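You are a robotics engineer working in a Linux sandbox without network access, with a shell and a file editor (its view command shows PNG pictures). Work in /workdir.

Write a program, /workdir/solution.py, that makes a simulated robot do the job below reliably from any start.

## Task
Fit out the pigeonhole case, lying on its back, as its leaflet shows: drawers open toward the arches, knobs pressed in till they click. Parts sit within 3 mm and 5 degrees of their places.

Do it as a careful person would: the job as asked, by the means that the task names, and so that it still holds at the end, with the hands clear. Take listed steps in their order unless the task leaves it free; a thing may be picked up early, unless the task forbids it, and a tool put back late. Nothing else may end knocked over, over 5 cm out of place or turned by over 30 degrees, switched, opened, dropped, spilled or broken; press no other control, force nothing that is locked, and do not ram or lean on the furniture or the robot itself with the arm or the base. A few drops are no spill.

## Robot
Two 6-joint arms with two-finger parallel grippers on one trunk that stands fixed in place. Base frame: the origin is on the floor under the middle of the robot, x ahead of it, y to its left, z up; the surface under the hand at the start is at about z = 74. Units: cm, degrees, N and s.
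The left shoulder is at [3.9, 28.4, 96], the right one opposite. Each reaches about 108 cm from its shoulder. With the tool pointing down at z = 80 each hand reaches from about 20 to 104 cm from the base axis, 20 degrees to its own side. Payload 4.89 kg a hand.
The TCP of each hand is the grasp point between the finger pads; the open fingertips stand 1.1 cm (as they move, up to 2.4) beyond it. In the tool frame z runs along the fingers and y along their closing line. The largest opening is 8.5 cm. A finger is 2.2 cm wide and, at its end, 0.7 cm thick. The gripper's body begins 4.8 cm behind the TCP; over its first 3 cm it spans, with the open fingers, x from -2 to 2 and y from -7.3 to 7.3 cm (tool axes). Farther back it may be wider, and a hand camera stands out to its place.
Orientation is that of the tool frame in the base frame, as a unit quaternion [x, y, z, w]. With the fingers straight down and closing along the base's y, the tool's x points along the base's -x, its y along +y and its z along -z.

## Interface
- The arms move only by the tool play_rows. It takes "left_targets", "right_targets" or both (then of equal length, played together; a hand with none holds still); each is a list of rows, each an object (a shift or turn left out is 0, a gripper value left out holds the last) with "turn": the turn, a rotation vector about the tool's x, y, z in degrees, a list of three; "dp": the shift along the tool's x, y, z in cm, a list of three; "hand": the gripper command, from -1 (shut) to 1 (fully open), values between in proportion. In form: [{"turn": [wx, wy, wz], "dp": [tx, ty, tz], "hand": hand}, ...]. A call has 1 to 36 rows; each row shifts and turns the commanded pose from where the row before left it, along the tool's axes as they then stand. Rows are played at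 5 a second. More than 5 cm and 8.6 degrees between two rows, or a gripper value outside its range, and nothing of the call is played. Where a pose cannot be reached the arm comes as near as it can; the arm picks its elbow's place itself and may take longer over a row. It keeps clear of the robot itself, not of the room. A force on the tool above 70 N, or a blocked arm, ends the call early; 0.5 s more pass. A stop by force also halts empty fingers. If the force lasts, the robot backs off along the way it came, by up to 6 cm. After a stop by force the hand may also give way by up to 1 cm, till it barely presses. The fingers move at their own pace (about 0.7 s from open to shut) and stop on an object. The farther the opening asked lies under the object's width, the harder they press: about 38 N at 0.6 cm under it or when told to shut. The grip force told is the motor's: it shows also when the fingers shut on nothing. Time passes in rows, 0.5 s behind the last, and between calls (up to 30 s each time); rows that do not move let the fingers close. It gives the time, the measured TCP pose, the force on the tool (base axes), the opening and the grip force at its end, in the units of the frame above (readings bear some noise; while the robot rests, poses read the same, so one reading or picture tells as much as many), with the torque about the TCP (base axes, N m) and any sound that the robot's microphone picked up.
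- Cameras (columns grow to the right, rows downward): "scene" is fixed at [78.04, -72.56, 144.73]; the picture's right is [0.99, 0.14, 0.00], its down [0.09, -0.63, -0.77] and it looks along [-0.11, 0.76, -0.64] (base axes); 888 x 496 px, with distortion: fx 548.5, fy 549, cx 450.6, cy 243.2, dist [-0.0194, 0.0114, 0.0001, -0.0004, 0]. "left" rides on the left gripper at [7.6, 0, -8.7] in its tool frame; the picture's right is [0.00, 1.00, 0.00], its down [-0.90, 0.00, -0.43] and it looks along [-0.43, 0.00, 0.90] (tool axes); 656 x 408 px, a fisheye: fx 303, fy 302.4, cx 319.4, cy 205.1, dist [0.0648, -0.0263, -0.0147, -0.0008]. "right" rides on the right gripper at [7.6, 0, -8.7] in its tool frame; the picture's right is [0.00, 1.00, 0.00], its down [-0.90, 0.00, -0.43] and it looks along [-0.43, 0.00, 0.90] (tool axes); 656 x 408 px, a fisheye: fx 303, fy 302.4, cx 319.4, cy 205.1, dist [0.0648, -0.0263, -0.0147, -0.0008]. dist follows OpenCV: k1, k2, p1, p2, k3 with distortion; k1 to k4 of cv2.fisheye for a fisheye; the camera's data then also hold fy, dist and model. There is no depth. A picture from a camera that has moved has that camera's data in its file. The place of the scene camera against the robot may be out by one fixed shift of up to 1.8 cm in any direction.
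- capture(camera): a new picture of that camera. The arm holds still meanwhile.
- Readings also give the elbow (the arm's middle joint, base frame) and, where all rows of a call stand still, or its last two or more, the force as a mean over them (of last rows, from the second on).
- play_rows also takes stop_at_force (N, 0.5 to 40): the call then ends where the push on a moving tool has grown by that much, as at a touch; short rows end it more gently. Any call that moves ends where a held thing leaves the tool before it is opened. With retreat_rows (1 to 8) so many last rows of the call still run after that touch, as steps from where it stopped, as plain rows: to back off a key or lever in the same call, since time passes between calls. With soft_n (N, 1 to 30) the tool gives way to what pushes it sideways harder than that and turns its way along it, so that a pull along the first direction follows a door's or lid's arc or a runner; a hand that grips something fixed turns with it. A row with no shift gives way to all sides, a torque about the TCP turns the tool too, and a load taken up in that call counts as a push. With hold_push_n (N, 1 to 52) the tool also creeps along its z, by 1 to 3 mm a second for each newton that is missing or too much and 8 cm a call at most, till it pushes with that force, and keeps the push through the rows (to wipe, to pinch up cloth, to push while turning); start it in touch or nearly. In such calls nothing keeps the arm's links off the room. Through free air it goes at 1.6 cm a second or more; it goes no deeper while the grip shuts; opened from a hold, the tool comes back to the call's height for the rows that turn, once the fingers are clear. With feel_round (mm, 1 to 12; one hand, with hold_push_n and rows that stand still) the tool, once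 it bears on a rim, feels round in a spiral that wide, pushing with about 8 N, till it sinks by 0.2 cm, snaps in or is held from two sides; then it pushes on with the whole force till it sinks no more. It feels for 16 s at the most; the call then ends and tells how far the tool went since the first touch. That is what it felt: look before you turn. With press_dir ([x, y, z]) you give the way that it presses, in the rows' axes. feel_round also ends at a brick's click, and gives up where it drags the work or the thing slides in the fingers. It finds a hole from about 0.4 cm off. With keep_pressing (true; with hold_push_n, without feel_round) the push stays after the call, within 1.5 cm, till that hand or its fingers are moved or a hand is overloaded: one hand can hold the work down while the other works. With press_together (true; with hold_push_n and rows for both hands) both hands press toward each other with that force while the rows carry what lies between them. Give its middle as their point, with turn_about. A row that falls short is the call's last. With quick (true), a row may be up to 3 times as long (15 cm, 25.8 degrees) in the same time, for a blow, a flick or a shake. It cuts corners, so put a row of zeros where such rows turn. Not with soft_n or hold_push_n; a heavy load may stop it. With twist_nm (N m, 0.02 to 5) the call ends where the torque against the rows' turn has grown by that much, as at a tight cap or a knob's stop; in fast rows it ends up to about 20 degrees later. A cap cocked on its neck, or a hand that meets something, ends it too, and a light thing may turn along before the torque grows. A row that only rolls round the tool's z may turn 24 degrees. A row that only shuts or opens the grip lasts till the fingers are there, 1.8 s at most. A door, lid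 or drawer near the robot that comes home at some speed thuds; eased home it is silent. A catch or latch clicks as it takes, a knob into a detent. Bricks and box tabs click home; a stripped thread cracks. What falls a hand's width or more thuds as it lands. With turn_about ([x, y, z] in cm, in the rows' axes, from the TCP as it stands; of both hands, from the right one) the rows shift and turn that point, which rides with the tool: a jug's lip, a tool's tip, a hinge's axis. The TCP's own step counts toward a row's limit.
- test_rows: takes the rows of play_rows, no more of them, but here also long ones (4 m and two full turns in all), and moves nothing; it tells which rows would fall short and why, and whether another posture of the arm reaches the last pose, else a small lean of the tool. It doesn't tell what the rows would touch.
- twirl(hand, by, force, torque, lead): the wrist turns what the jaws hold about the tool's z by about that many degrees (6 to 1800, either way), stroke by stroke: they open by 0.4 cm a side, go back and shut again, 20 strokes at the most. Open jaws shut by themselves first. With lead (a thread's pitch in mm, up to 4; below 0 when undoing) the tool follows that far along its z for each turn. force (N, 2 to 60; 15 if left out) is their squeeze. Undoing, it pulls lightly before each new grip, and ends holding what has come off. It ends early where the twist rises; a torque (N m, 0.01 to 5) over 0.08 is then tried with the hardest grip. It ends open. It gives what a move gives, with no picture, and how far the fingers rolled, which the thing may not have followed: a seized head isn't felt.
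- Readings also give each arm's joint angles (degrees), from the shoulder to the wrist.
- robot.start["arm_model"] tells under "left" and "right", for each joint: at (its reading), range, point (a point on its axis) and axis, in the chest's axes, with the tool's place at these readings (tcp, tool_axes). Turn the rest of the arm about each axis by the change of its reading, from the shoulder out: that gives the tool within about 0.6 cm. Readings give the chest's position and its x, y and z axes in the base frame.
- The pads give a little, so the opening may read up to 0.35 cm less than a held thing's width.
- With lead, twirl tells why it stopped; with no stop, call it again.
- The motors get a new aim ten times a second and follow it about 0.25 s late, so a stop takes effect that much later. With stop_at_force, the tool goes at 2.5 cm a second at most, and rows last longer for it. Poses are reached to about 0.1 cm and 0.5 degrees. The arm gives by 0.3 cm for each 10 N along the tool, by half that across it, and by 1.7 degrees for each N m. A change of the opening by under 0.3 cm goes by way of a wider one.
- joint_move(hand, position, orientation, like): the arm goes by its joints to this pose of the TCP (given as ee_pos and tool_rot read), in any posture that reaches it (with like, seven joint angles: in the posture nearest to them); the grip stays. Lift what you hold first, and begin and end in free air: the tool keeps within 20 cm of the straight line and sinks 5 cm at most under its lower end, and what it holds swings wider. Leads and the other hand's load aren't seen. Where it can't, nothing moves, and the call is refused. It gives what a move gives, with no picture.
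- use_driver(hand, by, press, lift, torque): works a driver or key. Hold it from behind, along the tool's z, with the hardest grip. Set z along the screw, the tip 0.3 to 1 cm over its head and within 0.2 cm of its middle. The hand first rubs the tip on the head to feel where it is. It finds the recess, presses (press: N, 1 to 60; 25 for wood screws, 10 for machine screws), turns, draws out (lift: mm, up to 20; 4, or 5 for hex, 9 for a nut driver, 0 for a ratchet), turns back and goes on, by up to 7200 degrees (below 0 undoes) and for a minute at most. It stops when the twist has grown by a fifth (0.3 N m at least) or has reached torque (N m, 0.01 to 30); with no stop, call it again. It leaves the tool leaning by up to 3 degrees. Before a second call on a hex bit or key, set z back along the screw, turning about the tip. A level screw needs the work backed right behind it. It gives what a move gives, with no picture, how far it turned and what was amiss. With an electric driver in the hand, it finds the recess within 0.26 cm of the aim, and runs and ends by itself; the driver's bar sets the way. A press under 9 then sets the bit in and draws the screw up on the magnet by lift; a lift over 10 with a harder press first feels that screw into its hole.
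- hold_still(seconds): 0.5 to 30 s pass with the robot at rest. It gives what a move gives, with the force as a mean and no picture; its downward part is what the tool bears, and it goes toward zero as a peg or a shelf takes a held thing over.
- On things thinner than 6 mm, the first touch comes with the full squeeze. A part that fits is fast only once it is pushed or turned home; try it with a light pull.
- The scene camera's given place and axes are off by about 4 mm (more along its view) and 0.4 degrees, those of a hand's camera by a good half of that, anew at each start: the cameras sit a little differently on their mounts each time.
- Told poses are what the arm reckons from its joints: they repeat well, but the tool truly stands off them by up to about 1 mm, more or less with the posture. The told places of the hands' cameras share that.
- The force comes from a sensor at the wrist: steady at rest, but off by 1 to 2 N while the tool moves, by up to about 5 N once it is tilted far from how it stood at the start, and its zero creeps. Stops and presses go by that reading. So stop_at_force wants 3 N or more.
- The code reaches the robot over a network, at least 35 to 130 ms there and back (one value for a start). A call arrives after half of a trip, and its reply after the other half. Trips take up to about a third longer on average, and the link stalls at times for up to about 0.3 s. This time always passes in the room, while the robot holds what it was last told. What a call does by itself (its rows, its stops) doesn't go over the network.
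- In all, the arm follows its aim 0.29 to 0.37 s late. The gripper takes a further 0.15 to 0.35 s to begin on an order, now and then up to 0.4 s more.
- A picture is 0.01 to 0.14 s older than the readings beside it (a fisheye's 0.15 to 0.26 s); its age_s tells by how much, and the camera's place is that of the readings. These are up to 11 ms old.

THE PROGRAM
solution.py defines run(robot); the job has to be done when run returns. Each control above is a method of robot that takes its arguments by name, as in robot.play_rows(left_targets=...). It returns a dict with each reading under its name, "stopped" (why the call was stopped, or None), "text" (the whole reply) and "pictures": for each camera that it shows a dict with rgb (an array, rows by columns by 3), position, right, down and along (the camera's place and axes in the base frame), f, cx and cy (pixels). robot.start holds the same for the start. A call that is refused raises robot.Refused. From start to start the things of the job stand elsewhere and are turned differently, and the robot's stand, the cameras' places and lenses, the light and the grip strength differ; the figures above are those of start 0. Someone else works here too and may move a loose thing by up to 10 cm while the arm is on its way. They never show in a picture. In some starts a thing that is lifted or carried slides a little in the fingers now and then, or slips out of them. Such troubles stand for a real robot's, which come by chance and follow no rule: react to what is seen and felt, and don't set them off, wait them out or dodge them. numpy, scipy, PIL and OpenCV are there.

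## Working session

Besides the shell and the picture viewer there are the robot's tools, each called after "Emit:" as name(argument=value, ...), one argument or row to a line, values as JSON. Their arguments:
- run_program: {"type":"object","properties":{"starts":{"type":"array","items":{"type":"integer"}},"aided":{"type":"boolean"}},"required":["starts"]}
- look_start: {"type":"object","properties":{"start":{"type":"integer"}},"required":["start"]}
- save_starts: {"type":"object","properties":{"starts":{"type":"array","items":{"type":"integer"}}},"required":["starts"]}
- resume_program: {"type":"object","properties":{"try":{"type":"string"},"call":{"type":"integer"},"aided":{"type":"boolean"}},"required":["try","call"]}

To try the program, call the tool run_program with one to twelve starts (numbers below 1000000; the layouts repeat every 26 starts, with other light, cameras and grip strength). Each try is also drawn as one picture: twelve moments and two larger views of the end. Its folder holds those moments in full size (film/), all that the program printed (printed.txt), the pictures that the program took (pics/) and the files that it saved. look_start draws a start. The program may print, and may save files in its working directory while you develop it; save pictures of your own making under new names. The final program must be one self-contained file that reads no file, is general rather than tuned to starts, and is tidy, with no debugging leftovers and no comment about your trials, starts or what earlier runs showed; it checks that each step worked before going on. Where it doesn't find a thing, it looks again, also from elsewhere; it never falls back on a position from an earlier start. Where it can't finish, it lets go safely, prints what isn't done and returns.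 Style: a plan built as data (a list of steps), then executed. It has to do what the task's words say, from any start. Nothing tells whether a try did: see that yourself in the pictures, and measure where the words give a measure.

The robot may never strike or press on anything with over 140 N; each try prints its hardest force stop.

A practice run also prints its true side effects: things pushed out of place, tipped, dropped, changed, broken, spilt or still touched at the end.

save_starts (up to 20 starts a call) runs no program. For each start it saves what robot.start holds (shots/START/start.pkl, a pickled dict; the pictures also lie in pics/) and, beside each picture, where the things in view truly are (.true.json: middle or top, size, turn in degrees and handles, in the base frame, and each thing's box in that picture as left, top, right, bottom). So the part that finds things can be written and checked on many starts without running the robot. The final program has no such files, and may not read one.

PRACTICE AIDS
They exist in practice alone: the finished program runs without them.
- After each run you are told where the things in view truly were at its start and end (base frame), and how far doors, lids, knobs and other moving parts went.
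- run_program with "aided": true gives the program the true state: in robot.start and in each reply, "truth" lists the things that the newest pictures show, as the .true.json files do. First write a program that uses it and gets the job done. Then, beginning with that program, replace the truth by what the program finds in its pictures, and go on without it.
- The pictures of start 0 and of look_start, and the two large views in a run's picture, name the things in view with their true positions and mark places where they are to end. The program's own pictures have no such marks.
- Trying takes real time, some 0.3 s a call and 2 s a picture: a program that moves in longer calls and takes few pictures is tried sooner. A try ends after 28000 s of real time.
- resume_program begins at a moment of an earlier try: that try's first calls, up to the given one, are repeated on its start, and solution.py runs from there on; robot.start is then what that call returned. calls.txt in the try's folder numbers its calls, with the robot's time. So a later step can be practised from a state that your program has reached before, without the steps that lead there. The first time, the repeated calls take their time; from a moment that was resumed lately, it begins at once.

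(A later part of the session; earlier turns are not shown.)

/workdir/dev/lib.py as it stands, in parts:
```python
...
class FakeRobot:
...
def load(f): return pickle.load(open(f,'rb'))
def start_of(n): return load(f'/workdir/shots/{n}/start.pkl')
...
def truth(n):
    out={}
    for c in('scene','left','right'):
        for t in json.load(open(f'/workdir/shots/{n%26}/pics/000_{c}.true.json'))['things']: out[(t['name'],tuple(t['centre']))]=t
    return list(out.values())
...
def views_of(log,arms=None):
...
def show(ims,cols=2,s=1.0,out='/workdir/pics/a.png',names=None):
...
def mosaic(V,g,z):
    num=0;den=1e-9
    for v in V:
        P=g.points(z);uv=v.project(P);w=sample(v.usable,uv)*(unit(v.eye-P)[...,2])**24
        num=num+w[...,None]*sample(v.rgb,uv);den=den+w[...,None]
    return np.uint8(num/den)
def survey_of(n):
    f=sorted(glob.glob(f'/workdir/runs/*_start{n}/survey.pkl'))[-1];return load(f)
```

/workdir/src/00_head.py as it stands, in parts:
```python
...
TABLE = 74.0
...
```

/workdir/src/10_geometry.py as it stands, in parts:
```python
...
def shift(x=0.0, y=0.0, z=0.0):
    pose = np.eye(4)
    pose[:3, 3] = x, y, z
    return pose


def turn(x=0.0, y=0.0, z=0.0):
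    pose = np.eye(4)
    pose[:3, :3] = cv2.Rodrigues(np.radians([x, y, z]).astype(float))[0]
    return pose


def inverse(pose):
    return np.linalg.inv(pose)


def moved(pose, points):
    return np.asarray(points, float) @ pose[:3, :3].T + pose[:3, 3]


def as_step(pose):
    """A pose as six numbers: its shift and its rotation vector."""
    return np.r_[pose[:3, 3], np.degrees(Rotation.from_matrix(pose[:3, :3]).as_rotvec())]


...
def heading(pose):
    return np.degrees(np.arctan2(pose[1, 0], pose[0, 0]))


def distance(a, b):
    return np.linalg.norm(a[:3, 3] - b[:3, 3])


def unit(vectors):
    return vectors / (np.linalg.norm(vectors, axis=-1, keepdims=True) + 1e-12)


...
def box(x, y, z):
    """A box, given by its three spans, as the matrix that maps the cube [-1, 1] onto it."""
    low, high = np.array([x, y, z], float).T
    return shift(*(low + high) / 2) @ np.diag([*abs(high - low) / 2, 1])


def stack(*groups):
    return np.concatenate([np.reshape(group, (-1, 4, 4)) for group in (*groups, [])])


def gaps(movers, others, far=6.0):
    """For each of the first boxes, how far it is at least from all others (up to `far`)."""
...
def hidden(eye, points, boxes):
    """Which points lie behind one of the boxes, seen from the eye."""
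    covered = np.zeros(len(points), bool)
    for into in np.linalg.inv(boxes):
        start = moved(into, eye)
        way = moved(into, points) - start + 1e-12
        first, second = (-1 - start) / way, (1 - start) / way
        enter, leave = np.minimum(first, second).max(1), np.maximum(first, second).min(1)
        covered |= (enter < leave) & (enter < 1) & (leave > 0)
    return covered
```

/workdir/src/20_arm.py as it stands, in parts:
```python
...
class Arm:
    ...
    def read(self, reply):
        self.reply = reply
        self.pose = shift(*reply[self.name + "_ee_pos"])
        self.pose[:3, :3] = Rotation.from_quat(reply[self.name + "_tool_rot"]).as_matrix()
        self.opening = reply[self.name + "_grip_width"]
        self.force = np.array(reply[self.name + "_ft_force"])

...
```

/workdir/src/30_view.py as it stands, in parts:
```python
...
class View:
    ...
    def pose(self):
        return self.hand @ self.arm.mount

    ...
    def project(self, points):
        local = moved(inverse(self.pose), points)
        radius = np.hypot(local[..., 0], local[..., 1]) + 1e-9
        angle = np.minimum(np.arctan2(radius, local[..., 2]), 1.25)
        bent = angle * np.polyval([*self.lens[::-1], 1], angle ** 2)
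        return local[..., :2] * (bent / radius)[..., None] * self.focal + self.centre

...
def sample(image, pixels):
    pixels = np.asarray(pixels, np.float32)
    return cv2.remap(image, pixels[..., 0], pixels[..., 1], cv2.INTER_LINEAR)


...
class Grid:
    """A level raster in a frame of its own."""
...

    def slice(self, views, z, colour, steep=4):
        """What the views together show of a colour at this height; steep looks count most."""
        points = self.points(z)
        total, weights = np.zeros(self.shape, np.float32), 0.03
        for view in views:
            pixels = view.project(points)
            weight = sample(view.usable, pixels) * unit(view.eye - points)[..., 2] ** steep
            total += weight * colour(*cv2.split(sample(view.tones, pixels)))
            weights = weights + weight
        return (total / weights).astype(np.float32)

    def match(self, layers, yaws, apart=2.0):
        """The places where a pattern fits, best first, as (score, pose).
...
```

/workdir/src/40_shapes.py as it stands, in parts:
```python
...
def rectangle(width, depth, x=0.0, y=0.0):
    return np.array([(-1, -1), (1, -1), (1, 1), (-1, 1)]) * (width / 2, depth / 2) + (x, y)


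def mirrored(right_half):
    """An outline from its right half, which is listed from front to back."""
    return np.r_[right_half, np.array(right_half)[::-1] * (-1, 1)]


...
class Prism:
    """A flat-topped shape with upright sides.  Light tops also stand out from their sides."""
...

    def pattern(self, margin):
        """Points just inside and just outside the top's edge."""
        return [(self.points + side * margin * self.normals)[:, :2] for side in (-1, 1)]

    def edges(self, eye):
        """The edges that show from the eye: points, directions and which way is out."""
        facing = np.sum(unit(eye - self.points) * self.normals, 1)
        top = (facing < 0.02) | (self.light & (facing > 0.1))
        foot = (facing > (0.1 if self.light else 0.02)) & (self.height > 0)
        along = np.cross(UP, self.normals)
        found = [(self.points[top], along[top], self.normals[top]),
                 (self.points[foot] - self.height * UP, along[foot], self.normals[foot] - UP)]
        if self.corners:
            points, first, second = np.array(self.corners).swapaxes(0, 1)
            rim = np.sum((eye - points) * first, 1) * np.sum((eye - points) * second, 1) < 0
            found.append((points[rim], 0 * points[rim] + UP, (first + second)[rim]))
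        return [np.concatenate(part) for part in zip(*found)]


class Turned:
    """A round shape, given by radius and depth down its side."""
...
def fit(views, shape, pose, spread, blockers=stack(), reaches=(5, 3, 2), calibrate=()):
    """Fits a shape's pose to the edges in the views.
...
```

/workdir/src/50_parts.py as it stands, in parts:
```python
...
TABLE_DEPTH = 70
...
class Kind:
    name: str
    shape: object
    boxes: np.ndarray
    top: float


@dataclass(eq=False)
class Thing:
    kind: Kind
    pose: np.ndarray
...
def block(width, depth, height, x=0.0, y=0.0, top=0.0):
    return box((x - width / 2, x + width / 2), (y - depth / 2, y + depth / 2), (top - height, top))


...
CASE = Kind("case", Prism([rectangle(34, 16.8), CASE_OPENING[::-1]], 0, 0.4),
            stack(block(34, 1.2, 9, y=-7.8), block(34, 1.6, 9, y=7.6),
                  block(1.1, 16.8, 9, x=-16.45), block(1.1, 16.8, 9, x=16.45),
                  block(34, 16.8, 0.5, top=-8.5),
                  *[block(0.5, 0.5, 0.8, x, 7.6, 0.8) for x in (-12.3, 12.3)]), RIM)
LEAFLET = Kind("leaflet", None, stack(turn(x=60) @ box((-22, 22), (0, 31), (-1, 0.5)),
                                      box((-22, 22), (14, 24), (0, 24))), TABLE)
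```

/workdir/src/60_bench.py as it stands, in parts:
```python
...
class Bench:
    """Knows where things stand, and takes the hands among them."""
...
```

View /workdir/pics/a.png

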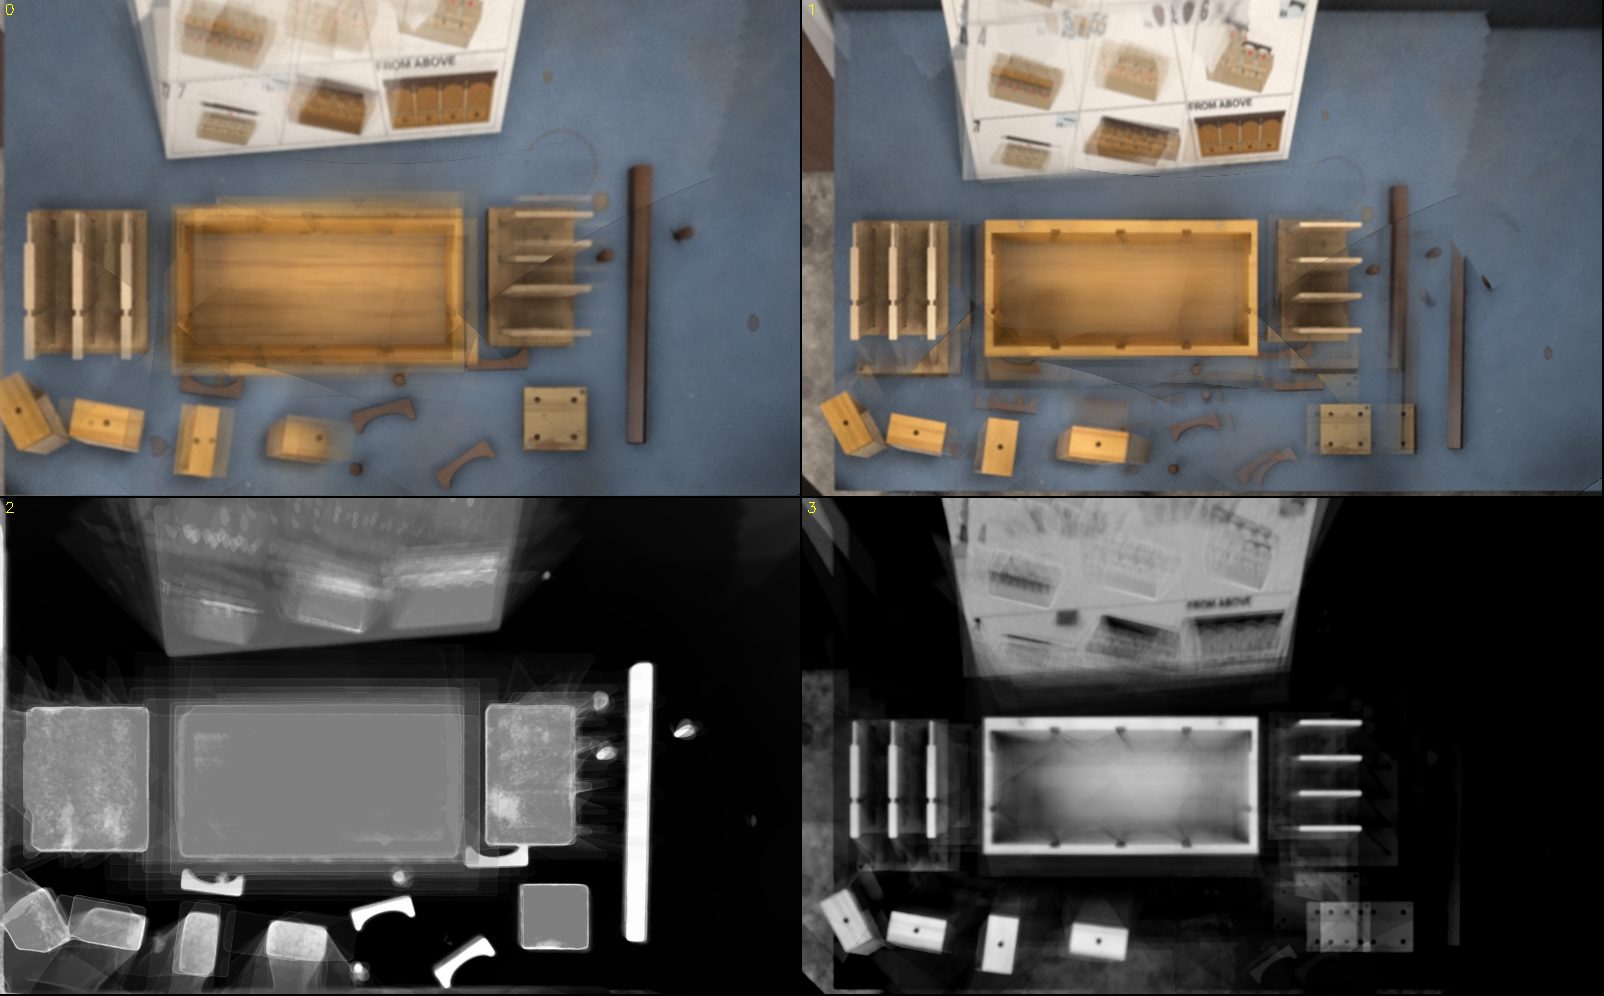

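```bash
cd /workdir && cat >> dev/lib.py <<'EOF'
def bench_of(n):
    D=survey_of(n);V,arms=views_of(D['log'])
    for k,a in arms.items(): a.mount=D['mounts'][k]
    b=Bench(FakeRobot(start_of(n)));b.arms=[arms['left'],arms['right']];b.views=V
    b.table=D['table'];b.length=D['length']
    b.things=[Thing({'case':CASE,'leaflet':LEAFLET}[k],p) for k,p in D['things']];b.case=b.things[0]
    b.room=stack(b.room,b.table@box((-10,150),(-10,TABLE_DEPTH),(-9,0)),b.table@box((-10,150),(TABLE_DEPTH-2,90),(0,99)))
    return b
def crop(v,p,r=50,s=3):
    u=v.project(np.array(p,float));M=np.array([[s,0,s*(r-u[0])],[0,s,s*(r-u[1])]])
    return cv2.warpAffine(v.rgb,M,(2*r*s,2*r*s),flags=cv2.INTER_CUBIC)
def tpose(t): return shift(*t['centre'][:2],t['foot_top_z'][1])@turn(z=t['yaw'])
EOF
cat > dev/t10.py <<'EOF'
exec(open('/workdir/dev/lib.py').read())
ims=[];names=[]
for n in (0,3,7):
    b=bench_of(n)
    for t in [t for t in truth(n) if 'drawer' in t['name']][1:3]:
        P=tpose(t);c=moved(P,(0,0,-4))
        for sgn in(1,-1):
            sc=[]
            for v in b.views[2:]:
                e=moved(inverse(P),v.eye)+[0,0,4];u=v.project(c)
                ok=sample(v.usable,u[None,None])[0,0]>.99
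                sc.append(ok*sgn*unit(e)[1]/np.linalg.norm(e))
            for k in np.argsort(sc)[::-1][:2]:
                ims.append(crop(b.views[2+k],c,65,1.0.__int__()*2));names.append(f'{n} {"open" if sgn>0 else "shut"}')
show(ims,6,1,names=names)
EOF
python dev/t10.py
```

```text
(no output)
```

View /workdir/pics/a.png

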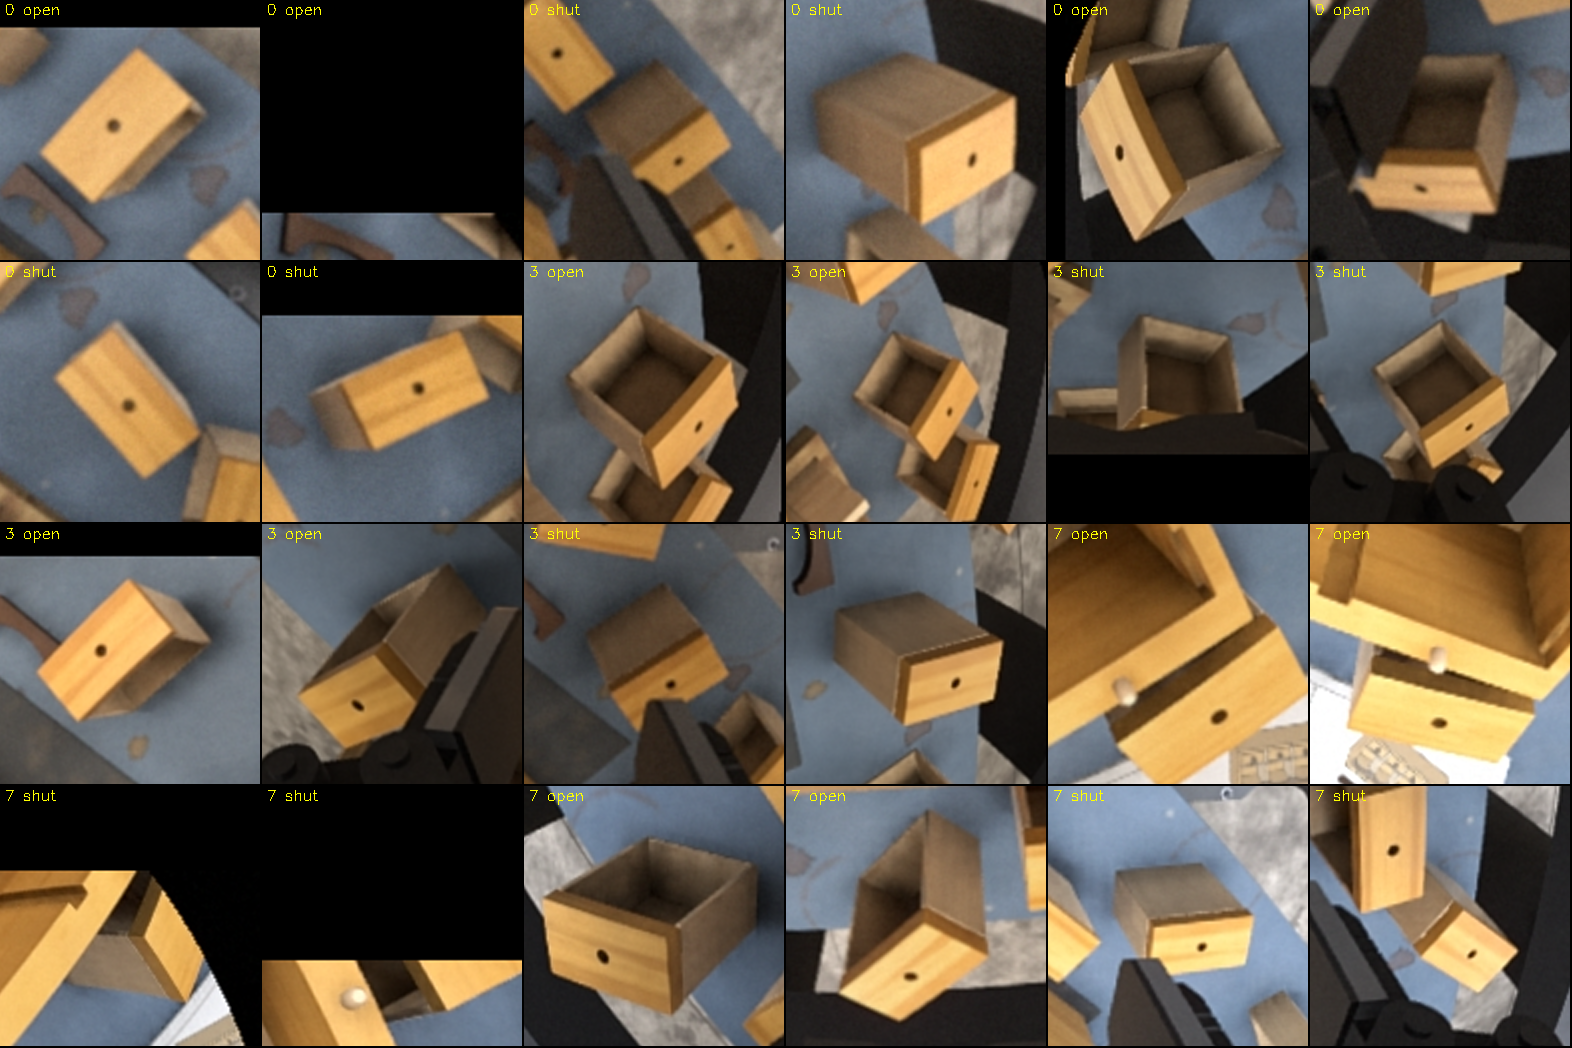

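```bash
cd /workdir && cat > dev/t11.py <<'EOF'
exec(open('/workdir/dev/lib.py').read())
ims=[];names=[]
for n in range(26):
    T=truth(n);C=[tpose(t) for t in T if 'case' in t['name']][0]
    o=[]
    for nm in('divider','slat'):
        P=[tpose(t) for t in T if nm in t['name']]
        o.append((len(P),moved(inverse(C),np.mean([p[:3,3] for p in P],0))[:2].round(1),round(heading(inverse(C)@P[0]))))
    print(n,o)
b=bench_of(0);T=truth(0)
for nm,r in(('divider',110),('slat',100)):
    c=np.mean([tpose(t)[:3,3] for t in T if nm in t['name']],0)-[0,0,6]
    sc=[sample(v.usable,v.project(c)[None,None])[0,0]/np.linalg.norm(v.eye-c) for v in b.views]
    for k in np.argsort(sc)[::-1][:3]: ims.append(crop(b.views[k],c,r,2))
c=moved(b.table,(69.5,9.7,1))
sc=[sample(v.usable,v.project(c)[None,None])[0,0]/np.linalg.norm(v.eye-c) for v in b.views]
for k in np.argsort(sc)[::-1][:3]: ims.append(crop(b.views[k],c,55,4))
show(ims,3)
EOF
python dev/t11.py
```

```text
0 [(3, array([-28.5,   0.8]), 0), (4, array([26.2,  1.3]), 0)]
1 [(3, array([-28.5,   0.8]), 0), (4, array([26.2,  1.3]), 0)]
2 [(3, array([-28.4,   0.8]), 0), (4, array([26.3,  1.3]), 0)]
3 [(3, array([-26.9,  -8.4]), 9), (4, array([27.1,  0.7]), 9)]
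4 [(3, array([26.3, -3.3]), 161), (4, array([-25.6,  14. ]), 161)]
5 [(3, array([-28. ,   1.1]), 1), (4, array([26.7,  2.6]), 1)]
6 [(3, array([-28.5,   0.8]), 0), (4, array([26.2,  1.3]), 0)]
7 [(3, array([-28.5,   0.8]), 0), (4, array([26.2,  1.3]), 0)]
8 [(3, array([24.6,  7.3]), -170), (4, array([-29.1,  -2.7]), -170)]
9 [(3, array([-28.4,   0.8]), 0), (4, array([26.2,  1.3]), 0)]
10 [(3, array([-28.5,   0.8]), 0), (4, array([26.2,  1.3]), 0)]
11 [(3, array([-23.6, -13.3]), 13), (4, array([29.6, -0.6]), 13)]
12 [(3, array([-28.5,   0.9]), 0), (4, array([26.2,  1.4]), 0)]
13 [(3, array([-28.5,   0.8]), 0), (4, array([26.2,  1.3]), 0)]
14 [(3, array([-28.5,   0.8]), 0), (4, array([26.2,  1.3]), 0)]
15 [(3, array([-28.4,   0.8]), 0), (4, array([26.3,  1.3]), 0)]
16 [(3, array([23.7, 10.6]), -164), (4, array([-28.7,  -4.9]), -164)]
17 [(3, array([-25.4, -14.1]), 23), (4, array([24.8,  7.7]), 23)]
18 [(3, array([29.5, -1.8]), 166), (4, array([-23.7,  10.9]), 166)]
19 [(3, array([-28.3,  -0.1]), 2), (4, array([26.3,  2.2]), 2)]
20 [(3, array([31.6, -0.8]), 171), (4, array([-22.5,   7.3]), 171)]
21 [(3, array([-25.1,  -8.2]), 12), (4, array([28.2,  3.6]), 12)]
22 [(3, array([-25.6, -11.8]), 10), (4, array([28.1, -1.9]), 10)]
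23 [(3, array([-28.5,   0.9]), 0), (4, array([26.2,  1.4]), 0)]
24 [(3, array([28.5,  3.2]), 175), (4, array([-26. ,   7.5]), 175)]
25 [(3, array([-29.5,   0.3]), 0), (4, array([25.2,  0.8]), 0)]
```

View /workdir/pics/a.png

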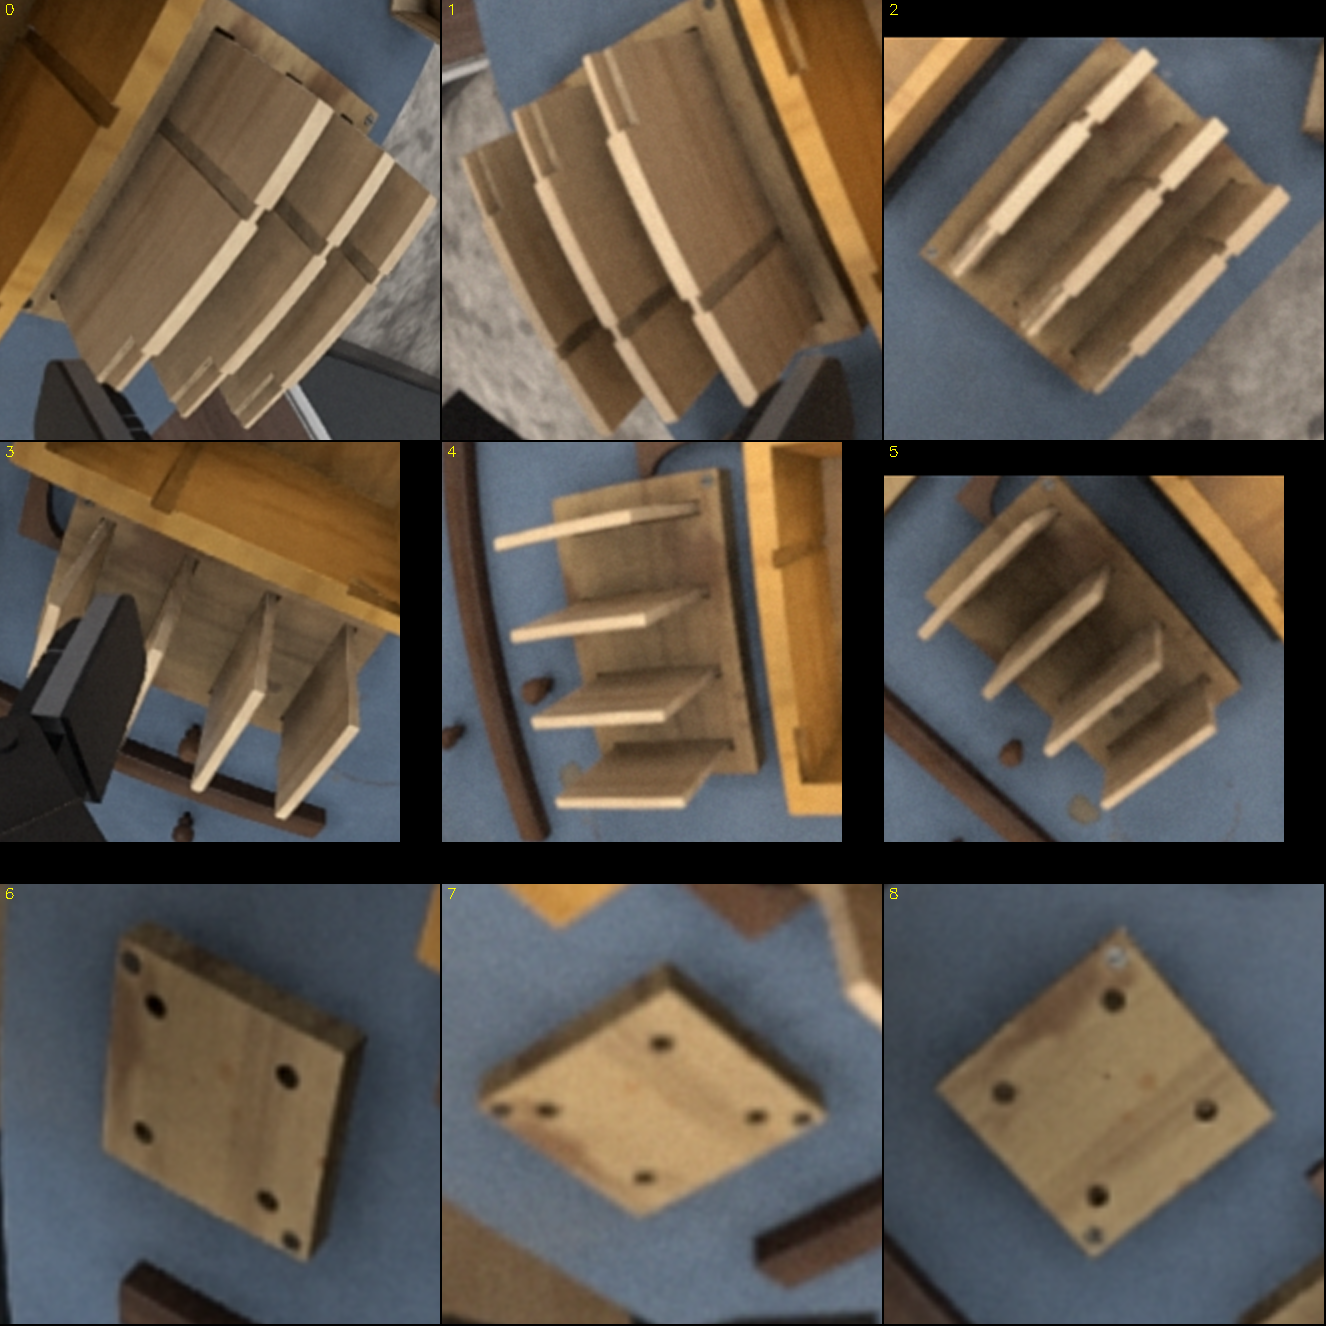

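```bash
cd /workdir && python - <<'EOF'
import re
p='src/50_parts.py';s=open(p).read()
s=s.replace('''    boxes: np.ndarray
    top: float

''','''    boxes: np.ndarray
    top: float
    colour: object = None
    count: int = 1
    turns: range = range(0, 180, 3)

''')
s+='''
DIVIDER_TOP = mirrored([(0.5, -7.3), (0.5, -3.0), (0.2, -3.0), (0.2, -2.3), (0.5, -2.3),
                        (0.5, 4.35), (0.2, 4.35), (0.2, 7.3)])
ARCH = [(3.1 * np.cos(angle), 1.3 * np.sin(angle) - 1.3) for angle in np.radians(range(6, 90, 12))]
VALANCE_TOP = mirrored([*ARCH[::-1], (3.13, -1.3), (3.85, -1.3), (3.85, 1.3)])
KNOB_SIDE = [(0, 0), (0.57, 0), (0.72, -0.2), (0.78, -0.55), (0.72, -0.95), (0.5, -1.35),
             (0.52, -1.9), (0.25, -1.9), (0.25, -2.7), (0, -2.7)]

DIVIDER = Kind("divider", Prism([DIVIDER_TOP], 8.5), stack(block(1, 14.6, 8.5)),
               TABLE + 8.9, lit_wood, 3, range(0, 360, 2))
SLAT = Kind("slat", Prism([rectangle(7.7, 0.6)], 8.5), stack(block(7.7, 0.6, 8.5)),
            TABLE + 8.9, lit_wood, 4)
DRAWER = Kind("drawer", Prism([rectangle(7, 3.8)], 8.5), stack(block(7, 3.8, 8.5)),
              TABLE + 8.5, lit_wood, 4)
CORNICE = Kind("cornice", Prism([rectangle(34.5, 2.2)], 1.4, light=False),
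               stack(block(34.5, 2.2, 1.4)), TABLE + 1.4, walnut, 1, np.arange(0, 180, 1.5))
VALANCE = Kind("valance", Prism([VALANCE_TOP], 0.9, 0.2, light=False),
               stack(block(7.7, 1.3, 0.9, y=0.65), *[block(1.5, 2.6, 0.9, x) for x in (-3.1, 3.1)]),
               TABLE + 0.9, walnut, 4, range(0, 360, 5))
KNOB = Kind("knob", Turned(KNOB_SIDE), stack(block(1.5, 1.5, 1.9), block(0.5, 0.5, 2.7)),
            TABLE + 2.7, walnut, 4, range(1))
HOLDER = Kind("knob holder", Prism([rectangle(7.8, 7.8)], 1.4), stack(block(7.8, 7.8, 1.4)),
              TABLE + 1.4, lit_wood, 1, range(0, 90, 3))
'''
open(p,'w').write(s)
EOF
cat > dev/t12.py <<'EOF'
exec(open('/workdir/dev/lib.py').read())
# measure rack bases, block, cornice, knob by maximising fit support
def best_views(b,p,n=8):
    sc=[sample(v.usable,v.project(p)[None,None])[0,0]/np.linalg.norm(v.eye-p) for v in b.views[2:]]
    return [b.views[2+k] for k in np.argsort(sc)[::-1][:n]]
b=bench_of(0);T=truth(0)
K={'grooved divider':DIVIDER,'shelf slat':SLAT,'stamp drawer':DRAWER,'arched valance':VALANCE}
tr=[Thing(K[t['name']],tpose(t)) for t in T if t['name'] in K]
bl=stack(b.case.boxes,*[t.boxes for t in tr])
def scan(pose,w,d,h,light):
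    V=best_views(b,pose[:3,3]);cur=[w,d,h]
    def f(w,d,h):
        q=pose.copy();q[2,3]=74+h
        q,s=fit(V,Prism([rectangle(w,d)],h,0.3,light),q,(.3,.3,0,0,0,1),bl,reaches=(5,3,2));return s,q
    for it in range(2):
        for i in range(3):
            r=[]
            for dv in np.arange(-.5,.51,.1):
                c=list(cur);c[i]+=dv;r.append((f(*c)[0],c))
            top=max(x[0] for x in r);cur=list(np.mean([x[1] for x in r if x[0]>top-.02],0))
    s,q=f(*cur);print(np.round(cur,2),s,(inverse(pose)@q)[:3,3],heading(inverse(pose)@q))
for k,w,d in((DIVIDER,14.5,17.6),(SLAT,10.8,17.2)):
    P=[t.pose for t in tr if t.kind is k];p=P[0].copy();p[:3,3]=np.mean([x[:3,3] for x in P],0);scan(p,w,d,1.8,False)
scan(b.table@shift(69.5,9.7),7.8,7.8,1.4,True)
scan(b.table@shift(79.8,24)@turn(z=89.5),34.5,2.2,1.4,False)
EOF
time python dev/t12.py
```

```text
[13.85 17.5   1.9 ] 0.9071537290715372 [ 0.14 -0.01 -7.  ] -0.01728493828779281
[10.55 17.    1.8 ] 0.8333333333333334 [ 0.09 -0.04 -7.1 ] -0.23659947901255307
[7.7 7.8 1.4] 0.8731428571428571 [-0.21 -0.14  1.4 ] 0.11415431048550533
[34.65  2.1   1.45] 0.9813391877058177 [-0.22 -0.    1.45] -0.644759718832388
real	0m15.213s
user	0m15.312s
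sys	0m0.084s
```

```bash
cd /workdir && python - <<'EOF'
p='src/30_view.py';s=open(p).read()
s=s.replace('''    def slice(self, views, z, colour, steep=4):
        """What the views together show of a colour at this height; steep looks count most."""
        points = self.points(z)
        total, weights = np.zeros(self.shape, np.float32), 0.03
        for view in views:
            pixels = view.project(points)
            weight = sample(view.usable, pixels) * unit(view.eye - points)[..., 2] ** steep
''','''    def slice(self, views, z, colour, steep=4, blockers=stack()):
        """What the views together show of a colour at this height; steep looks count most."""
        points = self.points(z)
        coarse = points[1::3, 1::3]
        total, weights = np.zeros(self.shape, np.float32), 0.03
        for view in views:
            pixels = view.project(points)
            free = ~hidden(view.eye, coarse.reshape(-1, 3), blockers).reshape(coarse.shape[:2])
            weight = (sample(view.usable, pixels) * unit(view.eye - points)[..., 2] ** steep
                      * cv2.resize(np.float32(free), self.shape[::-1]) ** 3)
''')
open(p,'w').write(s)
p='src/10_geometry.py';s=open(p).read()
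s=s.replace('''        start = moved(into, eye)
        way = moved(into, points) - start + 1e-12
        first, second = (-1 - start) / way, (1 - start) / way
        enter, leave = np.minimum(first, second).max(1), np.maximum(first, second).min(1)
''','''        start, way = moved(into, eye)[:, None], into[:3, :3] @ (points - eye).T + 1e-12
        first, second = (-1 - start) / way, (1 - start) / way
        enter, leave = np.minimum(first, second).max(0), np.maximum(first, second).min(0)
''')
open(p,'w').write(s)
p='src/40_shapes.py';s=open(p).read()
s=s.replace('''    def edges(self, eye):
        sight = unit(eye - self.points)''','''    def pattern(self, margin):
        """Points within and just outside its widest round."""
        rounds = unit(self.points[np.argmax(self.points[:, 0])::len(self.points) // 90, :2])
        return [rounds * (self.points[:, 0].max() + side * margin) for side in (-1, 1.5)]

    def edges(self, eye):
        sight = unit(eye - self.points)''')
open(p,'w').write(s)
p='src/50_parts.py';s=open(p).read()
s=s.replace('''    turns: range = range(0, 180, 3)
''','''    turns: range = range(0, 180, 3)
    widest: float = 0.0
    rack: tuple = None
''')
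s=s.replace("TABLE + 8.9, lit_wood, 3, range(0, 360, 2))","TABLE + 8.9, lit_wood, 3, range(0, 180, 2), rack=(14.2, 17.6))")
s=s.replace("TABLE + 8.9, lit_wood, 4)","TABLE + 8.9, lit_wood, 4, rack=(10.8, 17.2))")
s=s.replace("TABLE + 2.7, walnut, 4, range(1))","TABLE + 2.7, walnut, 4, range(1), widest=0.6)")
s=s.replace("rectangle(34.5, 2.2)], 1.4","rectangle(34.6, 2.15)], 1.4").replace("block(34.5, 2.2, 1.4)","block(34.6, 2.15, 1.4)")
open(p,'w').write(s)
EOF
cat > dev/t13.py <<'EOF'
exec(open('/workdir/dev/lib.py').read())
K={'grooved divider':DIVIDER,'shelf slat':SLAT,'stamp drawer':DRAWER,'arched valance':VALANCE}
def best_views(views,p,blockers,n=5):
    sc=[sample(v.usable,v.project(p)[None,None])[0,0]*unit(v.eye-p)[2]/np.linalg.norm(v.eye-p)*(not hidden(v.eye,p[None],blockers)[0]) for v in views]
    return [views[k] for k in np.argsort(sc)[::-1][:n] if sc[k]>0]
def search(b,kind,tr):
    views=b.views[2:]
    grid=Grid(b.table,(-4,b.length),(-4,TABLE_DEPTH),0.2)
    bl=stack(*[t.boxes for t in b.things])
    t0=time.time()
    image=grid.slice(views,kind.top-kind.widest,kind.colour,blockers=bl)
    inside,outside=kind.shape.pattern(0.25)
    C=grid.match([(image,inside,1),(image,outside,-1)],kind.turns,1.4)
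    t1=time.time()
    out=[]
    for score,pose in C[:kind.count+6]:
        pose=shift(z=kind.top-TABLE)@pose
        if gaps(pose@kind.boxes,stack(bl,*[o[2]@kind.boxes for o in out[:kind.count]])).min()<-.4: continue
        V=best_views(views,pose[:3,3],bl)
        if not V: continue
        r=[fit(V,kind.shape,pose@turn(z=f),(.3,.3,.15,0,0,4*(kind is not KNOB)),bl,reaches=(4,3,2)) for f in ((0,180) if kind is DIVIDER else (0,))]
        q,s=max(r,key=lambda e:e[1])
        out.append((score,s,q,min(x[1] for x in r)))
    txt=[]
    for score,s,q,s2 in out[:kind.count+2]:
        e=''
        if tr:
            t=min(tr,key=lambda t:distance(t,q));d=as_step(inverse(t)@q)
            m=180 if kind in(SLAT,DRAWER) else 360
            if distance(t,q)>.25 or abs((d[5]+m/2)%m-m/2)>2: e='!' if distance(t,q)>2 else f'({distance(t,q):.1f},{(d[5]+m/2)%m-m/2:.0f})'
        txt.append(f'{score:.2f}/{s:.2f}'+(f'/{s2:.2f}' if kind is DIVIDER else '')+e)
    print('  ',kind.name[:4],' '.join(txt[:kind.count]),'|',' '.join(txt[kind.count:]), f'{t1-t0:.0f}+{time.time()-t1:.0f}s' if len(sys.argv)<3 else '')
    P=[o[2] for o in out[:kind.count]]
    b.things+=[Thing(kind,p) for p in P]
    if kind.rack:
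        p=P[0].copy();p[:3,3]=np.mean([x[:3,3] for x in P],0)
        b.things.append(Thing(Kind('rack',None,stack(block(*kind.rack,1.9,top=-7)),0),p))
    return image
if __name__=='__main__':
  for n in map(int,sys.argv[1:]):
    b=bench_of(n);T=truth(n);print(n);ims=[]
    for kind in(DIVIDER,SLAT,DRAWER,HOLDER,CORNICE,VALANCE,KNOB):
        ims.append(search(b,kind,[tpose(t) for t in T if K.get(t['name']) is kind]))
    pickle.dump([(t.kind.name,t.pose) for t in b.things],open(f'/workdir/dev/found{n}.pkl','wb'))
    show([i[::-1]*.5+.5 for i in (ims[2],ims[3],ims[5],ims[6])],2,1.2,out=f'/workdir/pics/s{n}.png')
EOF
time python dev/t13.py 0
```

```text
0
   divi 0.56/0.61/0.35 0.53/0.57/0.35 0.48/0.50/0.38 |  3+0s
   slat 0.66/0.71 0.65/0.73 0.64/0.57 0.63/0.71 | 0.52/0.64! 2+0s
   draw 0.58/0.94 0.57/0.83 0.50/0.89 0.39/0.67 |  2+0s
   knob 0.52/0.86 | 0.18/0.16 0.16/0.14 2+0s
   corn 1.19/0.99 | 0.72/0.54 0.67/0.56 3+0s
   vala 1.77/0.63 1.59/0.79 1.56/0.72 1.55/0.66 |  2+0s
   knob 1.74/0.61 1.70/0.73 1.58/0.56 1.57/0.84 |  1+0s
real	0m16.006s
user	0m16.405s
sys	0m0.364s
```

```bash
cd /workdir && export OMP_NUM_THREADS=1 OPENBLAS_NUM_THREADS=1; (python dev/t13.py $(seq 1 12) > /tmp/a.txt 2>&1 & python dev/t13.py $(seq 13 24) > /tmp/b.txt 2>&1; wait); cat /tmp/a.txt /tmp/b.txt | grep -v -e '^   divi [^!(]*|  *$' 
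```

```text
1
   slat 0.63/0.73 0.63/0.69 0.61/0.73 0.60/0.79 | 0.53/0.54! 
   draw 0.68/0.86 0.59/0.92 0.56/0.83 0.46/0.85 |  
   knob 0.48/0.91 | 0.19/0.15 0.18/0.17 
   corn 1.08/0.99 | 0.73/0.55 0.70/0.52 
   vala 1.80/0.71 1.75/0.79 1.73/0.69 1.64/0.80 |  
   knob 1.89/0.46 1.71/0.44 1.67/0.55 1.62/0.66 | 0.76/0.12 
2
   slat 0.64/0.75 0.64/0.70 0.61/0.71 0.58/0.78 |  
   draw 0.61/0.86 0.56/0.83 0.55/0.82 0.52/0.90 |  
   knob 0.52/0.88 | 0.13/0.00 
   corn 1.22/0.97 | 0.69/0.58 0.67/0.59 
   vala 1.74/0.80 1.72/0.83 1.70/0.67 1.48/0.72 |  
   knob 1.77/0.58 1.67/0.65 1.41/0.71 1.41/0.50 |  
3
   divi 0.58/0.67/0.45 0.54/0.57/0.38 0.51/0.54/0.38 | 0.28/0.27/0.26! 
   slat 0.68/0.67 0.64/0.71 0.63/0.72 0.62/0.73 |  
   draw 0.64/0.87 0.64/0.75 0.46/0.76 0.46/0.67 |  
   knob 0.50/0.93 | 0.17/0.13 
   corn 1.30/0.95 | 0.70/0.46 0.67/0.51 
   vala 1.73/0.72 1.70/0.75 1.67/0.73 1.54/0.76 |  
   knob 1.75/0.50 1.71/0.62 1.71/0.59 1.67/0.46 |  
4
   slat 0.60/0.69 0.60/0.69 0.57/0.77 0.56/0.73 |  
   draw 0.65/0.83 0.61/0.78 0.54/0.79 0.48/0.88 |  
   knob 0.50/0.89 | 0.25/0.22 0.15/0.17 
   corn 1.23/0.98 | 0.71/0.54 0.70/0.58 
   vala 1.62/0.82 1.54/0.68 1.52/0.70 1.47/0.79 | 0.82/0.53! 
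   knob 1.77/0.71 1.75/0.57 1.68/0.64 |  
5
   slat 0.67/0.83 0.64/0.63 0.64/0.70 0.61/0.78 |  
   draw 0.64/0.89 0.50/0.90 0.45/0.74 0.42/0.90 |  
   knob 0.54/0.80 | 0.18/0.18 
   corn 1.30/0.95 | 0.65/0.41 0.65/0.40 
   vala 1.82/0.70 1.78/0.78 1.74/0.73 1.68/0.74 |  
   knob 1.75/0.53 1.69/0.51 1.52/0.63 1.35/0.66 | 0.85/0.31 
6
   divi 0.61/0.54/0.39 0.60/0.53/0.38 0.55/0.55/0.39 | 0.32/0.24/0.21! 0.31/0.20/0.17! 
   slat 0.64/0.76 0.60/0.73 0.59/0.79 0.58/0.70 |  
   draw 0.59/0.91 0.52/0.88 0.50/0.92 0.45/0.71 | 0.31/0.28! 0.27/0.26! 
   knob 0.57/0.95 | 0.26/0.14 0.19/0.15 
   corn 1.40/0.99 |  
   vala 1.77/0.75 1.65/0.63 1.63/0.89 1.44/0.63 |  
   knob 1.87/0.50 1.79/0.63 1.78/0.50 1.71/0.60 | 0.81/0.30 0.77/0.39 
7
   slat 0.63/0.77 0.63/0.70 0.62/0.76 0.61/0.70 |  
   draw 0.65/0.80 0.65/0.76 0.56/0.75 0.45/0.81 |  
   knob 0.49/0.96 | 0.19/0.19 0.16/0.11 
   corn 1.27/0.96 |  
   vala 1.84/0.81 1.77/0.73 1.59/0.77 1.53/0.69 |  
   knob 1.89/0.49 1.58/0.51 1.47/0.54 1.46/0.54 |  
8
   divi 0.56/0.58/0.42 0.52/0.55/0.35 0.48/0.59/0.39 | 0.30/0.29/0.24! 0.28/0.24/0.23! 
   slat 0.66/0.70 0.63/0.77 0.62/0.73 0.62/0.65 |  
   draw 0.65/0.86 0.64/0.83 0.58/0.77 0.56/0.82 |  
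   knob 0.50/0.85 |  
   corn 1.08/0.98 | 0.76/0.57 0.74/0.53 
   vala 1.78/0.77 1.74/0.76 1.73/0.83 1.65/0.78 |  
   knob 1.82/0.66 1.72/0.53 1.50/0.71 1.46/0.57 |  
9
   slat 0.62/0.71 0.61/0.66 0.61/0.76 0.60/0.76 | 0.55/0.43! 
   draw 0.65/0.86 0.54/0.81 0.47/0.80 0.40/0.76 |  
   knob 0.52/0.88 | 0.16/0.20 
   corn 1.14/0.99 | 0.72/0.55 0.67/0.51 
   vala 1.74/0.69 1.62/0.80 1.46/0.81 1.46/0.67 |  
   knob 1.82/0.50 1.75/0.56 1.73/0.65 1.69/0.58 |  
10
   slat 0.69/0.76 0.69/0.76 0.69/0.68 0.67/0.73 | 0.63/1.00! 
   draw 0.66/0.84 0.64/0.84 0.61/0.92 0.61/0.84 | 0.27/0.30! 0.25/0.33! 
   knob 0.48/0.94 | 0.22/0.29 
   corn 1.64/0.94 | 0.77/0.51 0.74/0.50 
   vala 1.70/0.85 1.56/0.81 1.47/0.77 1.45/0.86 |  
   knob 1.85/0.50 1.75/0.58 1.74/0.48 1.73/0.55 | 0.90/0.53 0.77/0.52 
11
   divi 0.54/0.66/0.44 0.53/0.53/0.36 0.51/0.59/0.42 | 0.27/0.31/0.30! 
   slat 0.56/0.67 0.54/0.67 0.53/0.63 0.53/0.59 | 0.45/0.71! 
   draw 0.57/0.93 0.56/0.90 0.54/0.82 0.51/0.76 |  
   knob 0.46/0.80 | 0.13/0.16 0.10/0.19 
   corn 1.12/0.96 | 0.71/0.49 0.68/0.57 
   vala 1.64/0.77 1.55/0.71 1.51/0.69 1.42/0.73 | 0.82/0.51! 
   knob 1.84/0.55 1.80/0.58 1.75/0.52 1.46/0.52 | 0.85/0.47 
12
   slat 0.67/0.69 0.66/0.73 0.66/0.75 0.63/0.80 |  
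   draw 0.66/0.90 0.62/0.71 0.60/0.81 0.38/0.75 |  
   knob 0.52/0.84 | 0.23/0.20 0.18/0.20 
   corn 1.07/0.94 | 0.68/0.48 0.67/0.48 
   vala 1.73/0.80 1.59/0.77 1.48/0.66 1.13/0.70 |  
   knob 1.78/0.49 1.67/0.66 1.55/0.53 0.88/0.47 |  
13
   slat 0.71/0.71 0.70/0.70 0.67/0.78 0.65/0.73 | 0.52/0.00! 
   draw 0.63/0.79 0.60/0.87 0.55/0.79 0.52/0.92 |  
   knob 0.46/0.91 | 0.17/0.21 0.16/0.19 
   corn 1.47/0.92 | 0.70/0.57 0.69/0.57 
   vala 1.74/0.80 1.70/0.76 1.66/0.70 1.51/0.68 |  
   knob 1.84/0.50 1.67/0.41 1.61/0.47 1.32/0.43 |  
14
   slat 0.52/0.66 0.50/0.79 0.49/0.70 0.48/0.74 |  
   draw 0.58/0.87 0.49/0.95 0.48/0.77 0.42/0.85 |  
   knob 0.47/0.89 | 0.18/0.23 0.13/0.00 
   corn 1.11/0.98 | 0.72/0.50 0.70/0.48 
   vala 1.72/0.71 1.56/0.78 1.37/0.70 1.32/0.79 | 0.83/0.37! 
   knob 1.76/0.55 1.75/0.62 1.72/0.44 1.61/0.44 | 0.79/0.32 
15
   slat 0.63/0.67(0.3,1) 0.61/0.67(0.3,1) 0.59/0.67 0.57/0.75 | 0.52/0.85! 0.50/0.75! 
   draw 0.58/0.86 0.58/0.86 0.57/0.78 0.48/0.77 |  
   knob 0.50/0.86 |  
   corn 1.00/0.99 | 0.66/0.54 0.65/0.59 
   vala 1.75/0.64 1.58/0.59 1.54/0.67 1.50/0.76 |  
   knob 1.80/0.56 1.75/0.61 1.71/0.57 1.66/0.49 |  
16
   divi 0.57/0.62/0.40 0.51/0.55/0.35 0.47/0.52/0.36 | 0.29/0.23/0.20! 0.29/0.27/0.25! 
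   slat 0.65/0.70 0.63/0.73 0.62/0.72 0.61/0.69 |  
   draw 0.63/0.75 0.56/0.92 0.55/0.83 0.50/0.88 |  
   knob 0.50/0.85 |  
   corn 0.97/0.90 | 0.74/0.53 0.72/0.52 
   vala 1.67/0.79 1.65/0.75 1.59/0.67 1.46/0.75 | 0.83/0.44! 
   knob 1.83/0.62 1.82/0.53 1.80/0.47 1.73/0.59 | 0.86/0.44 
17
   divi 0.51/0.58/0.38 0.49/0.55/0.40 0.49/0.56/0.39 | 0.30/0.29/0.25! 0.29/0.27/0.20! 
   slat 0.68/0.71 0.64/0.70 0.62/0.74 0.61/0.69 |  
   draw 0.66/0.88 0.59/0.73 0.57/0.78 0.41/0.72 |  
   knob 0.50/0.90 | 0.16/0.23 
   corn 1.00/0.97 | 0.75/0.54 0.74/0.52 
   vala 1.62/0.75 1.56/0.77 1.53/0.67 1.51/0.69 |  
   knob 1.75/0.45 1.74/0.56 1.72/0.53 1.64/0.50 |  
18
   divi 0.58/0.60/0.36(0.3,0) 0.58/0.58/0.39 0.53/0.57/0.33 |  
   slat 0.74/0.69 0.71/0.63 0.66/0.73 0.65/0.72 |  
   draw 0.63/0.64 0.55/0.68 0.54/0.77(0.3,-0) 0.51/0.54(0.2,3) | 0.26/0.14! 0.25/0.10! 
   knob 0.51/0.91 | 0.23/0.15 0.14/0.14 
   corn 1.24/0.91 | 0.72/0.53 0.71/0.52 
   vala 1.56/0.61 1.52/0.61 1.49/0.64 1.47/0.75 |  
   knob 1.69/0.58 1.67/0.75 1.59/0.53 1.30/0.55 |  
19
   slat 0.72/0.70 0.67/0.80 0.65/0.74 0.62/0.77 |  
   draw 0.67/0.77 0.61/0.78 0.56/0.78 0.51/0.70 |  
   knob 0.53/0.88 | 0.27/0.16 0.22/0.16 
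   corn 1.21/0.97 | 0.62/0.53 0.61/0.51 
   vala 1.74/0.77 1.65/0.68 1.60/0.84 1.45/0.75 |  
   knob 1.76/0.57 1.72/0.51 1.60/0.59 1.00/0.58 |  
20
   slat 0.70/0.70 0.69/0.68 0.63/0.81 0.59/0.79 | 0.50/0.50! 
   draw 0.63/0.80 0.62/0.84 0.59/0.74 0.36/0.84 |  
   knob 0.54/0.81 |  
   corn 1.04/0.86 | 0.71/0.48 
   vala 1.62/0.71 1.61/0.75 1.52/0.76 1.25/0.71 |  
   knob 1.83/0.43 1.81/0.55 1.73/0.54 1.72/0.64 |  
21
   divi 0.58/0.59/0.43 0.54/0.54/0.38 0.50/0.50/0.36 | 0.30/0.28/0.27! 0.29/0.32/0.26! 
   slat 0.66/0.73 0.64/0.69 0.63/0.66 0.63/0.77 |  
   draw 0.63/0.87 0.58/0.69 0.53/0.79 0.52/0.78 |  
   knob 0.53/0.81 | 0.17/0.14 
   corn 0.99/0.88 | 0.76/0.61 0.75/0.56 
   vala 1.75/0.81 1.70/0.69 1.61/0.76(0.3,1) 1.55/0.69 | 0.82/0.50! 
   knob 1.82/0.45 1.71/0.58 1.60/0.50 1.50/0.51 |  
22
   slat 0.71/0.66 0.66/0.72 0.64/0.74 0.64/0.73 |  
   draw 0.71/0.72 0.62/0.87 0.61/0.87 0.60/0.81 |  
   knob 0.51/0.83 |  
   corn 1.21/0.94 | 0.66/0.53 0.65/0.57 
   vala 1.77/0.75 1.73/0.70 1.55/0.85 1.40/0.77 |  
   knob 1.72/0.49 1.69/0.56 1.35/0.68 |  
23
   slat 0.68/0.73 0.66/0.72 0.66/0.78 0.63/0.83 |  
   draw 0.63/0.88 0.61/0.89 0.60/0.84 0.40/0.89 |  
   knob 0.51/0.88 | 0.14/0.17 
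   corn 1.05/0.99 | 0.61/0.54 0.61/0.57 
   vala 1.81/0.63 1.57/0.78 1.55/0.74 1.46/0.67 |  
   knob 1.80/0.45 1.68/0.51 1.65/0.58 0.81/0.41 |  
24
   slat 0.69/0.63 0.68/0.73 0.65/0.69 0.63/0.74 |  
   draw 0.75/0.69 0.61/0.89 0.58/0.87 0.47/0.88 |  
   knob 0.54/0.88 | 0.21/0.09 0.15/0.14 
   corn 1.48/0.96 | 0.68/0.59 0.67/0.47 
   vala 1.70/0.79 1.70/0.74 1.68/0.74 1.61/0.76 |  
   knob 1.78/0.46 1.68/0.49 1.59/0.77 1.36/0.81 | 0.89/0.33 
```

```bash
cd /workdir && cat > dev/t14.py <<'EOF'
exec(open('/workdir/dev/lib.py').read())
ims=[]
for n in map(int,sys.argv[1:]):
    b=bench_of(n);g=Grid(b.table,(0,95),(0,58),0.125)
    im=mosaic(b.views[2:],g,75.6).copy()
    for k,p in load(f'/workdir/dev/found{n}.pkl'):
        if k=='knob':
            x,y,_=moved(inverse(b.table),p[:3,3])/.125;cv2.circle(im,(int(x),int(y)),13,(255,0,0),1)
    ims.append(im[::-1])
show(ims,2,1,names=sys.argv[1:])
EOF
python dev/t14.py 4 12 19 22 23 13
```

```text
(no output)
```

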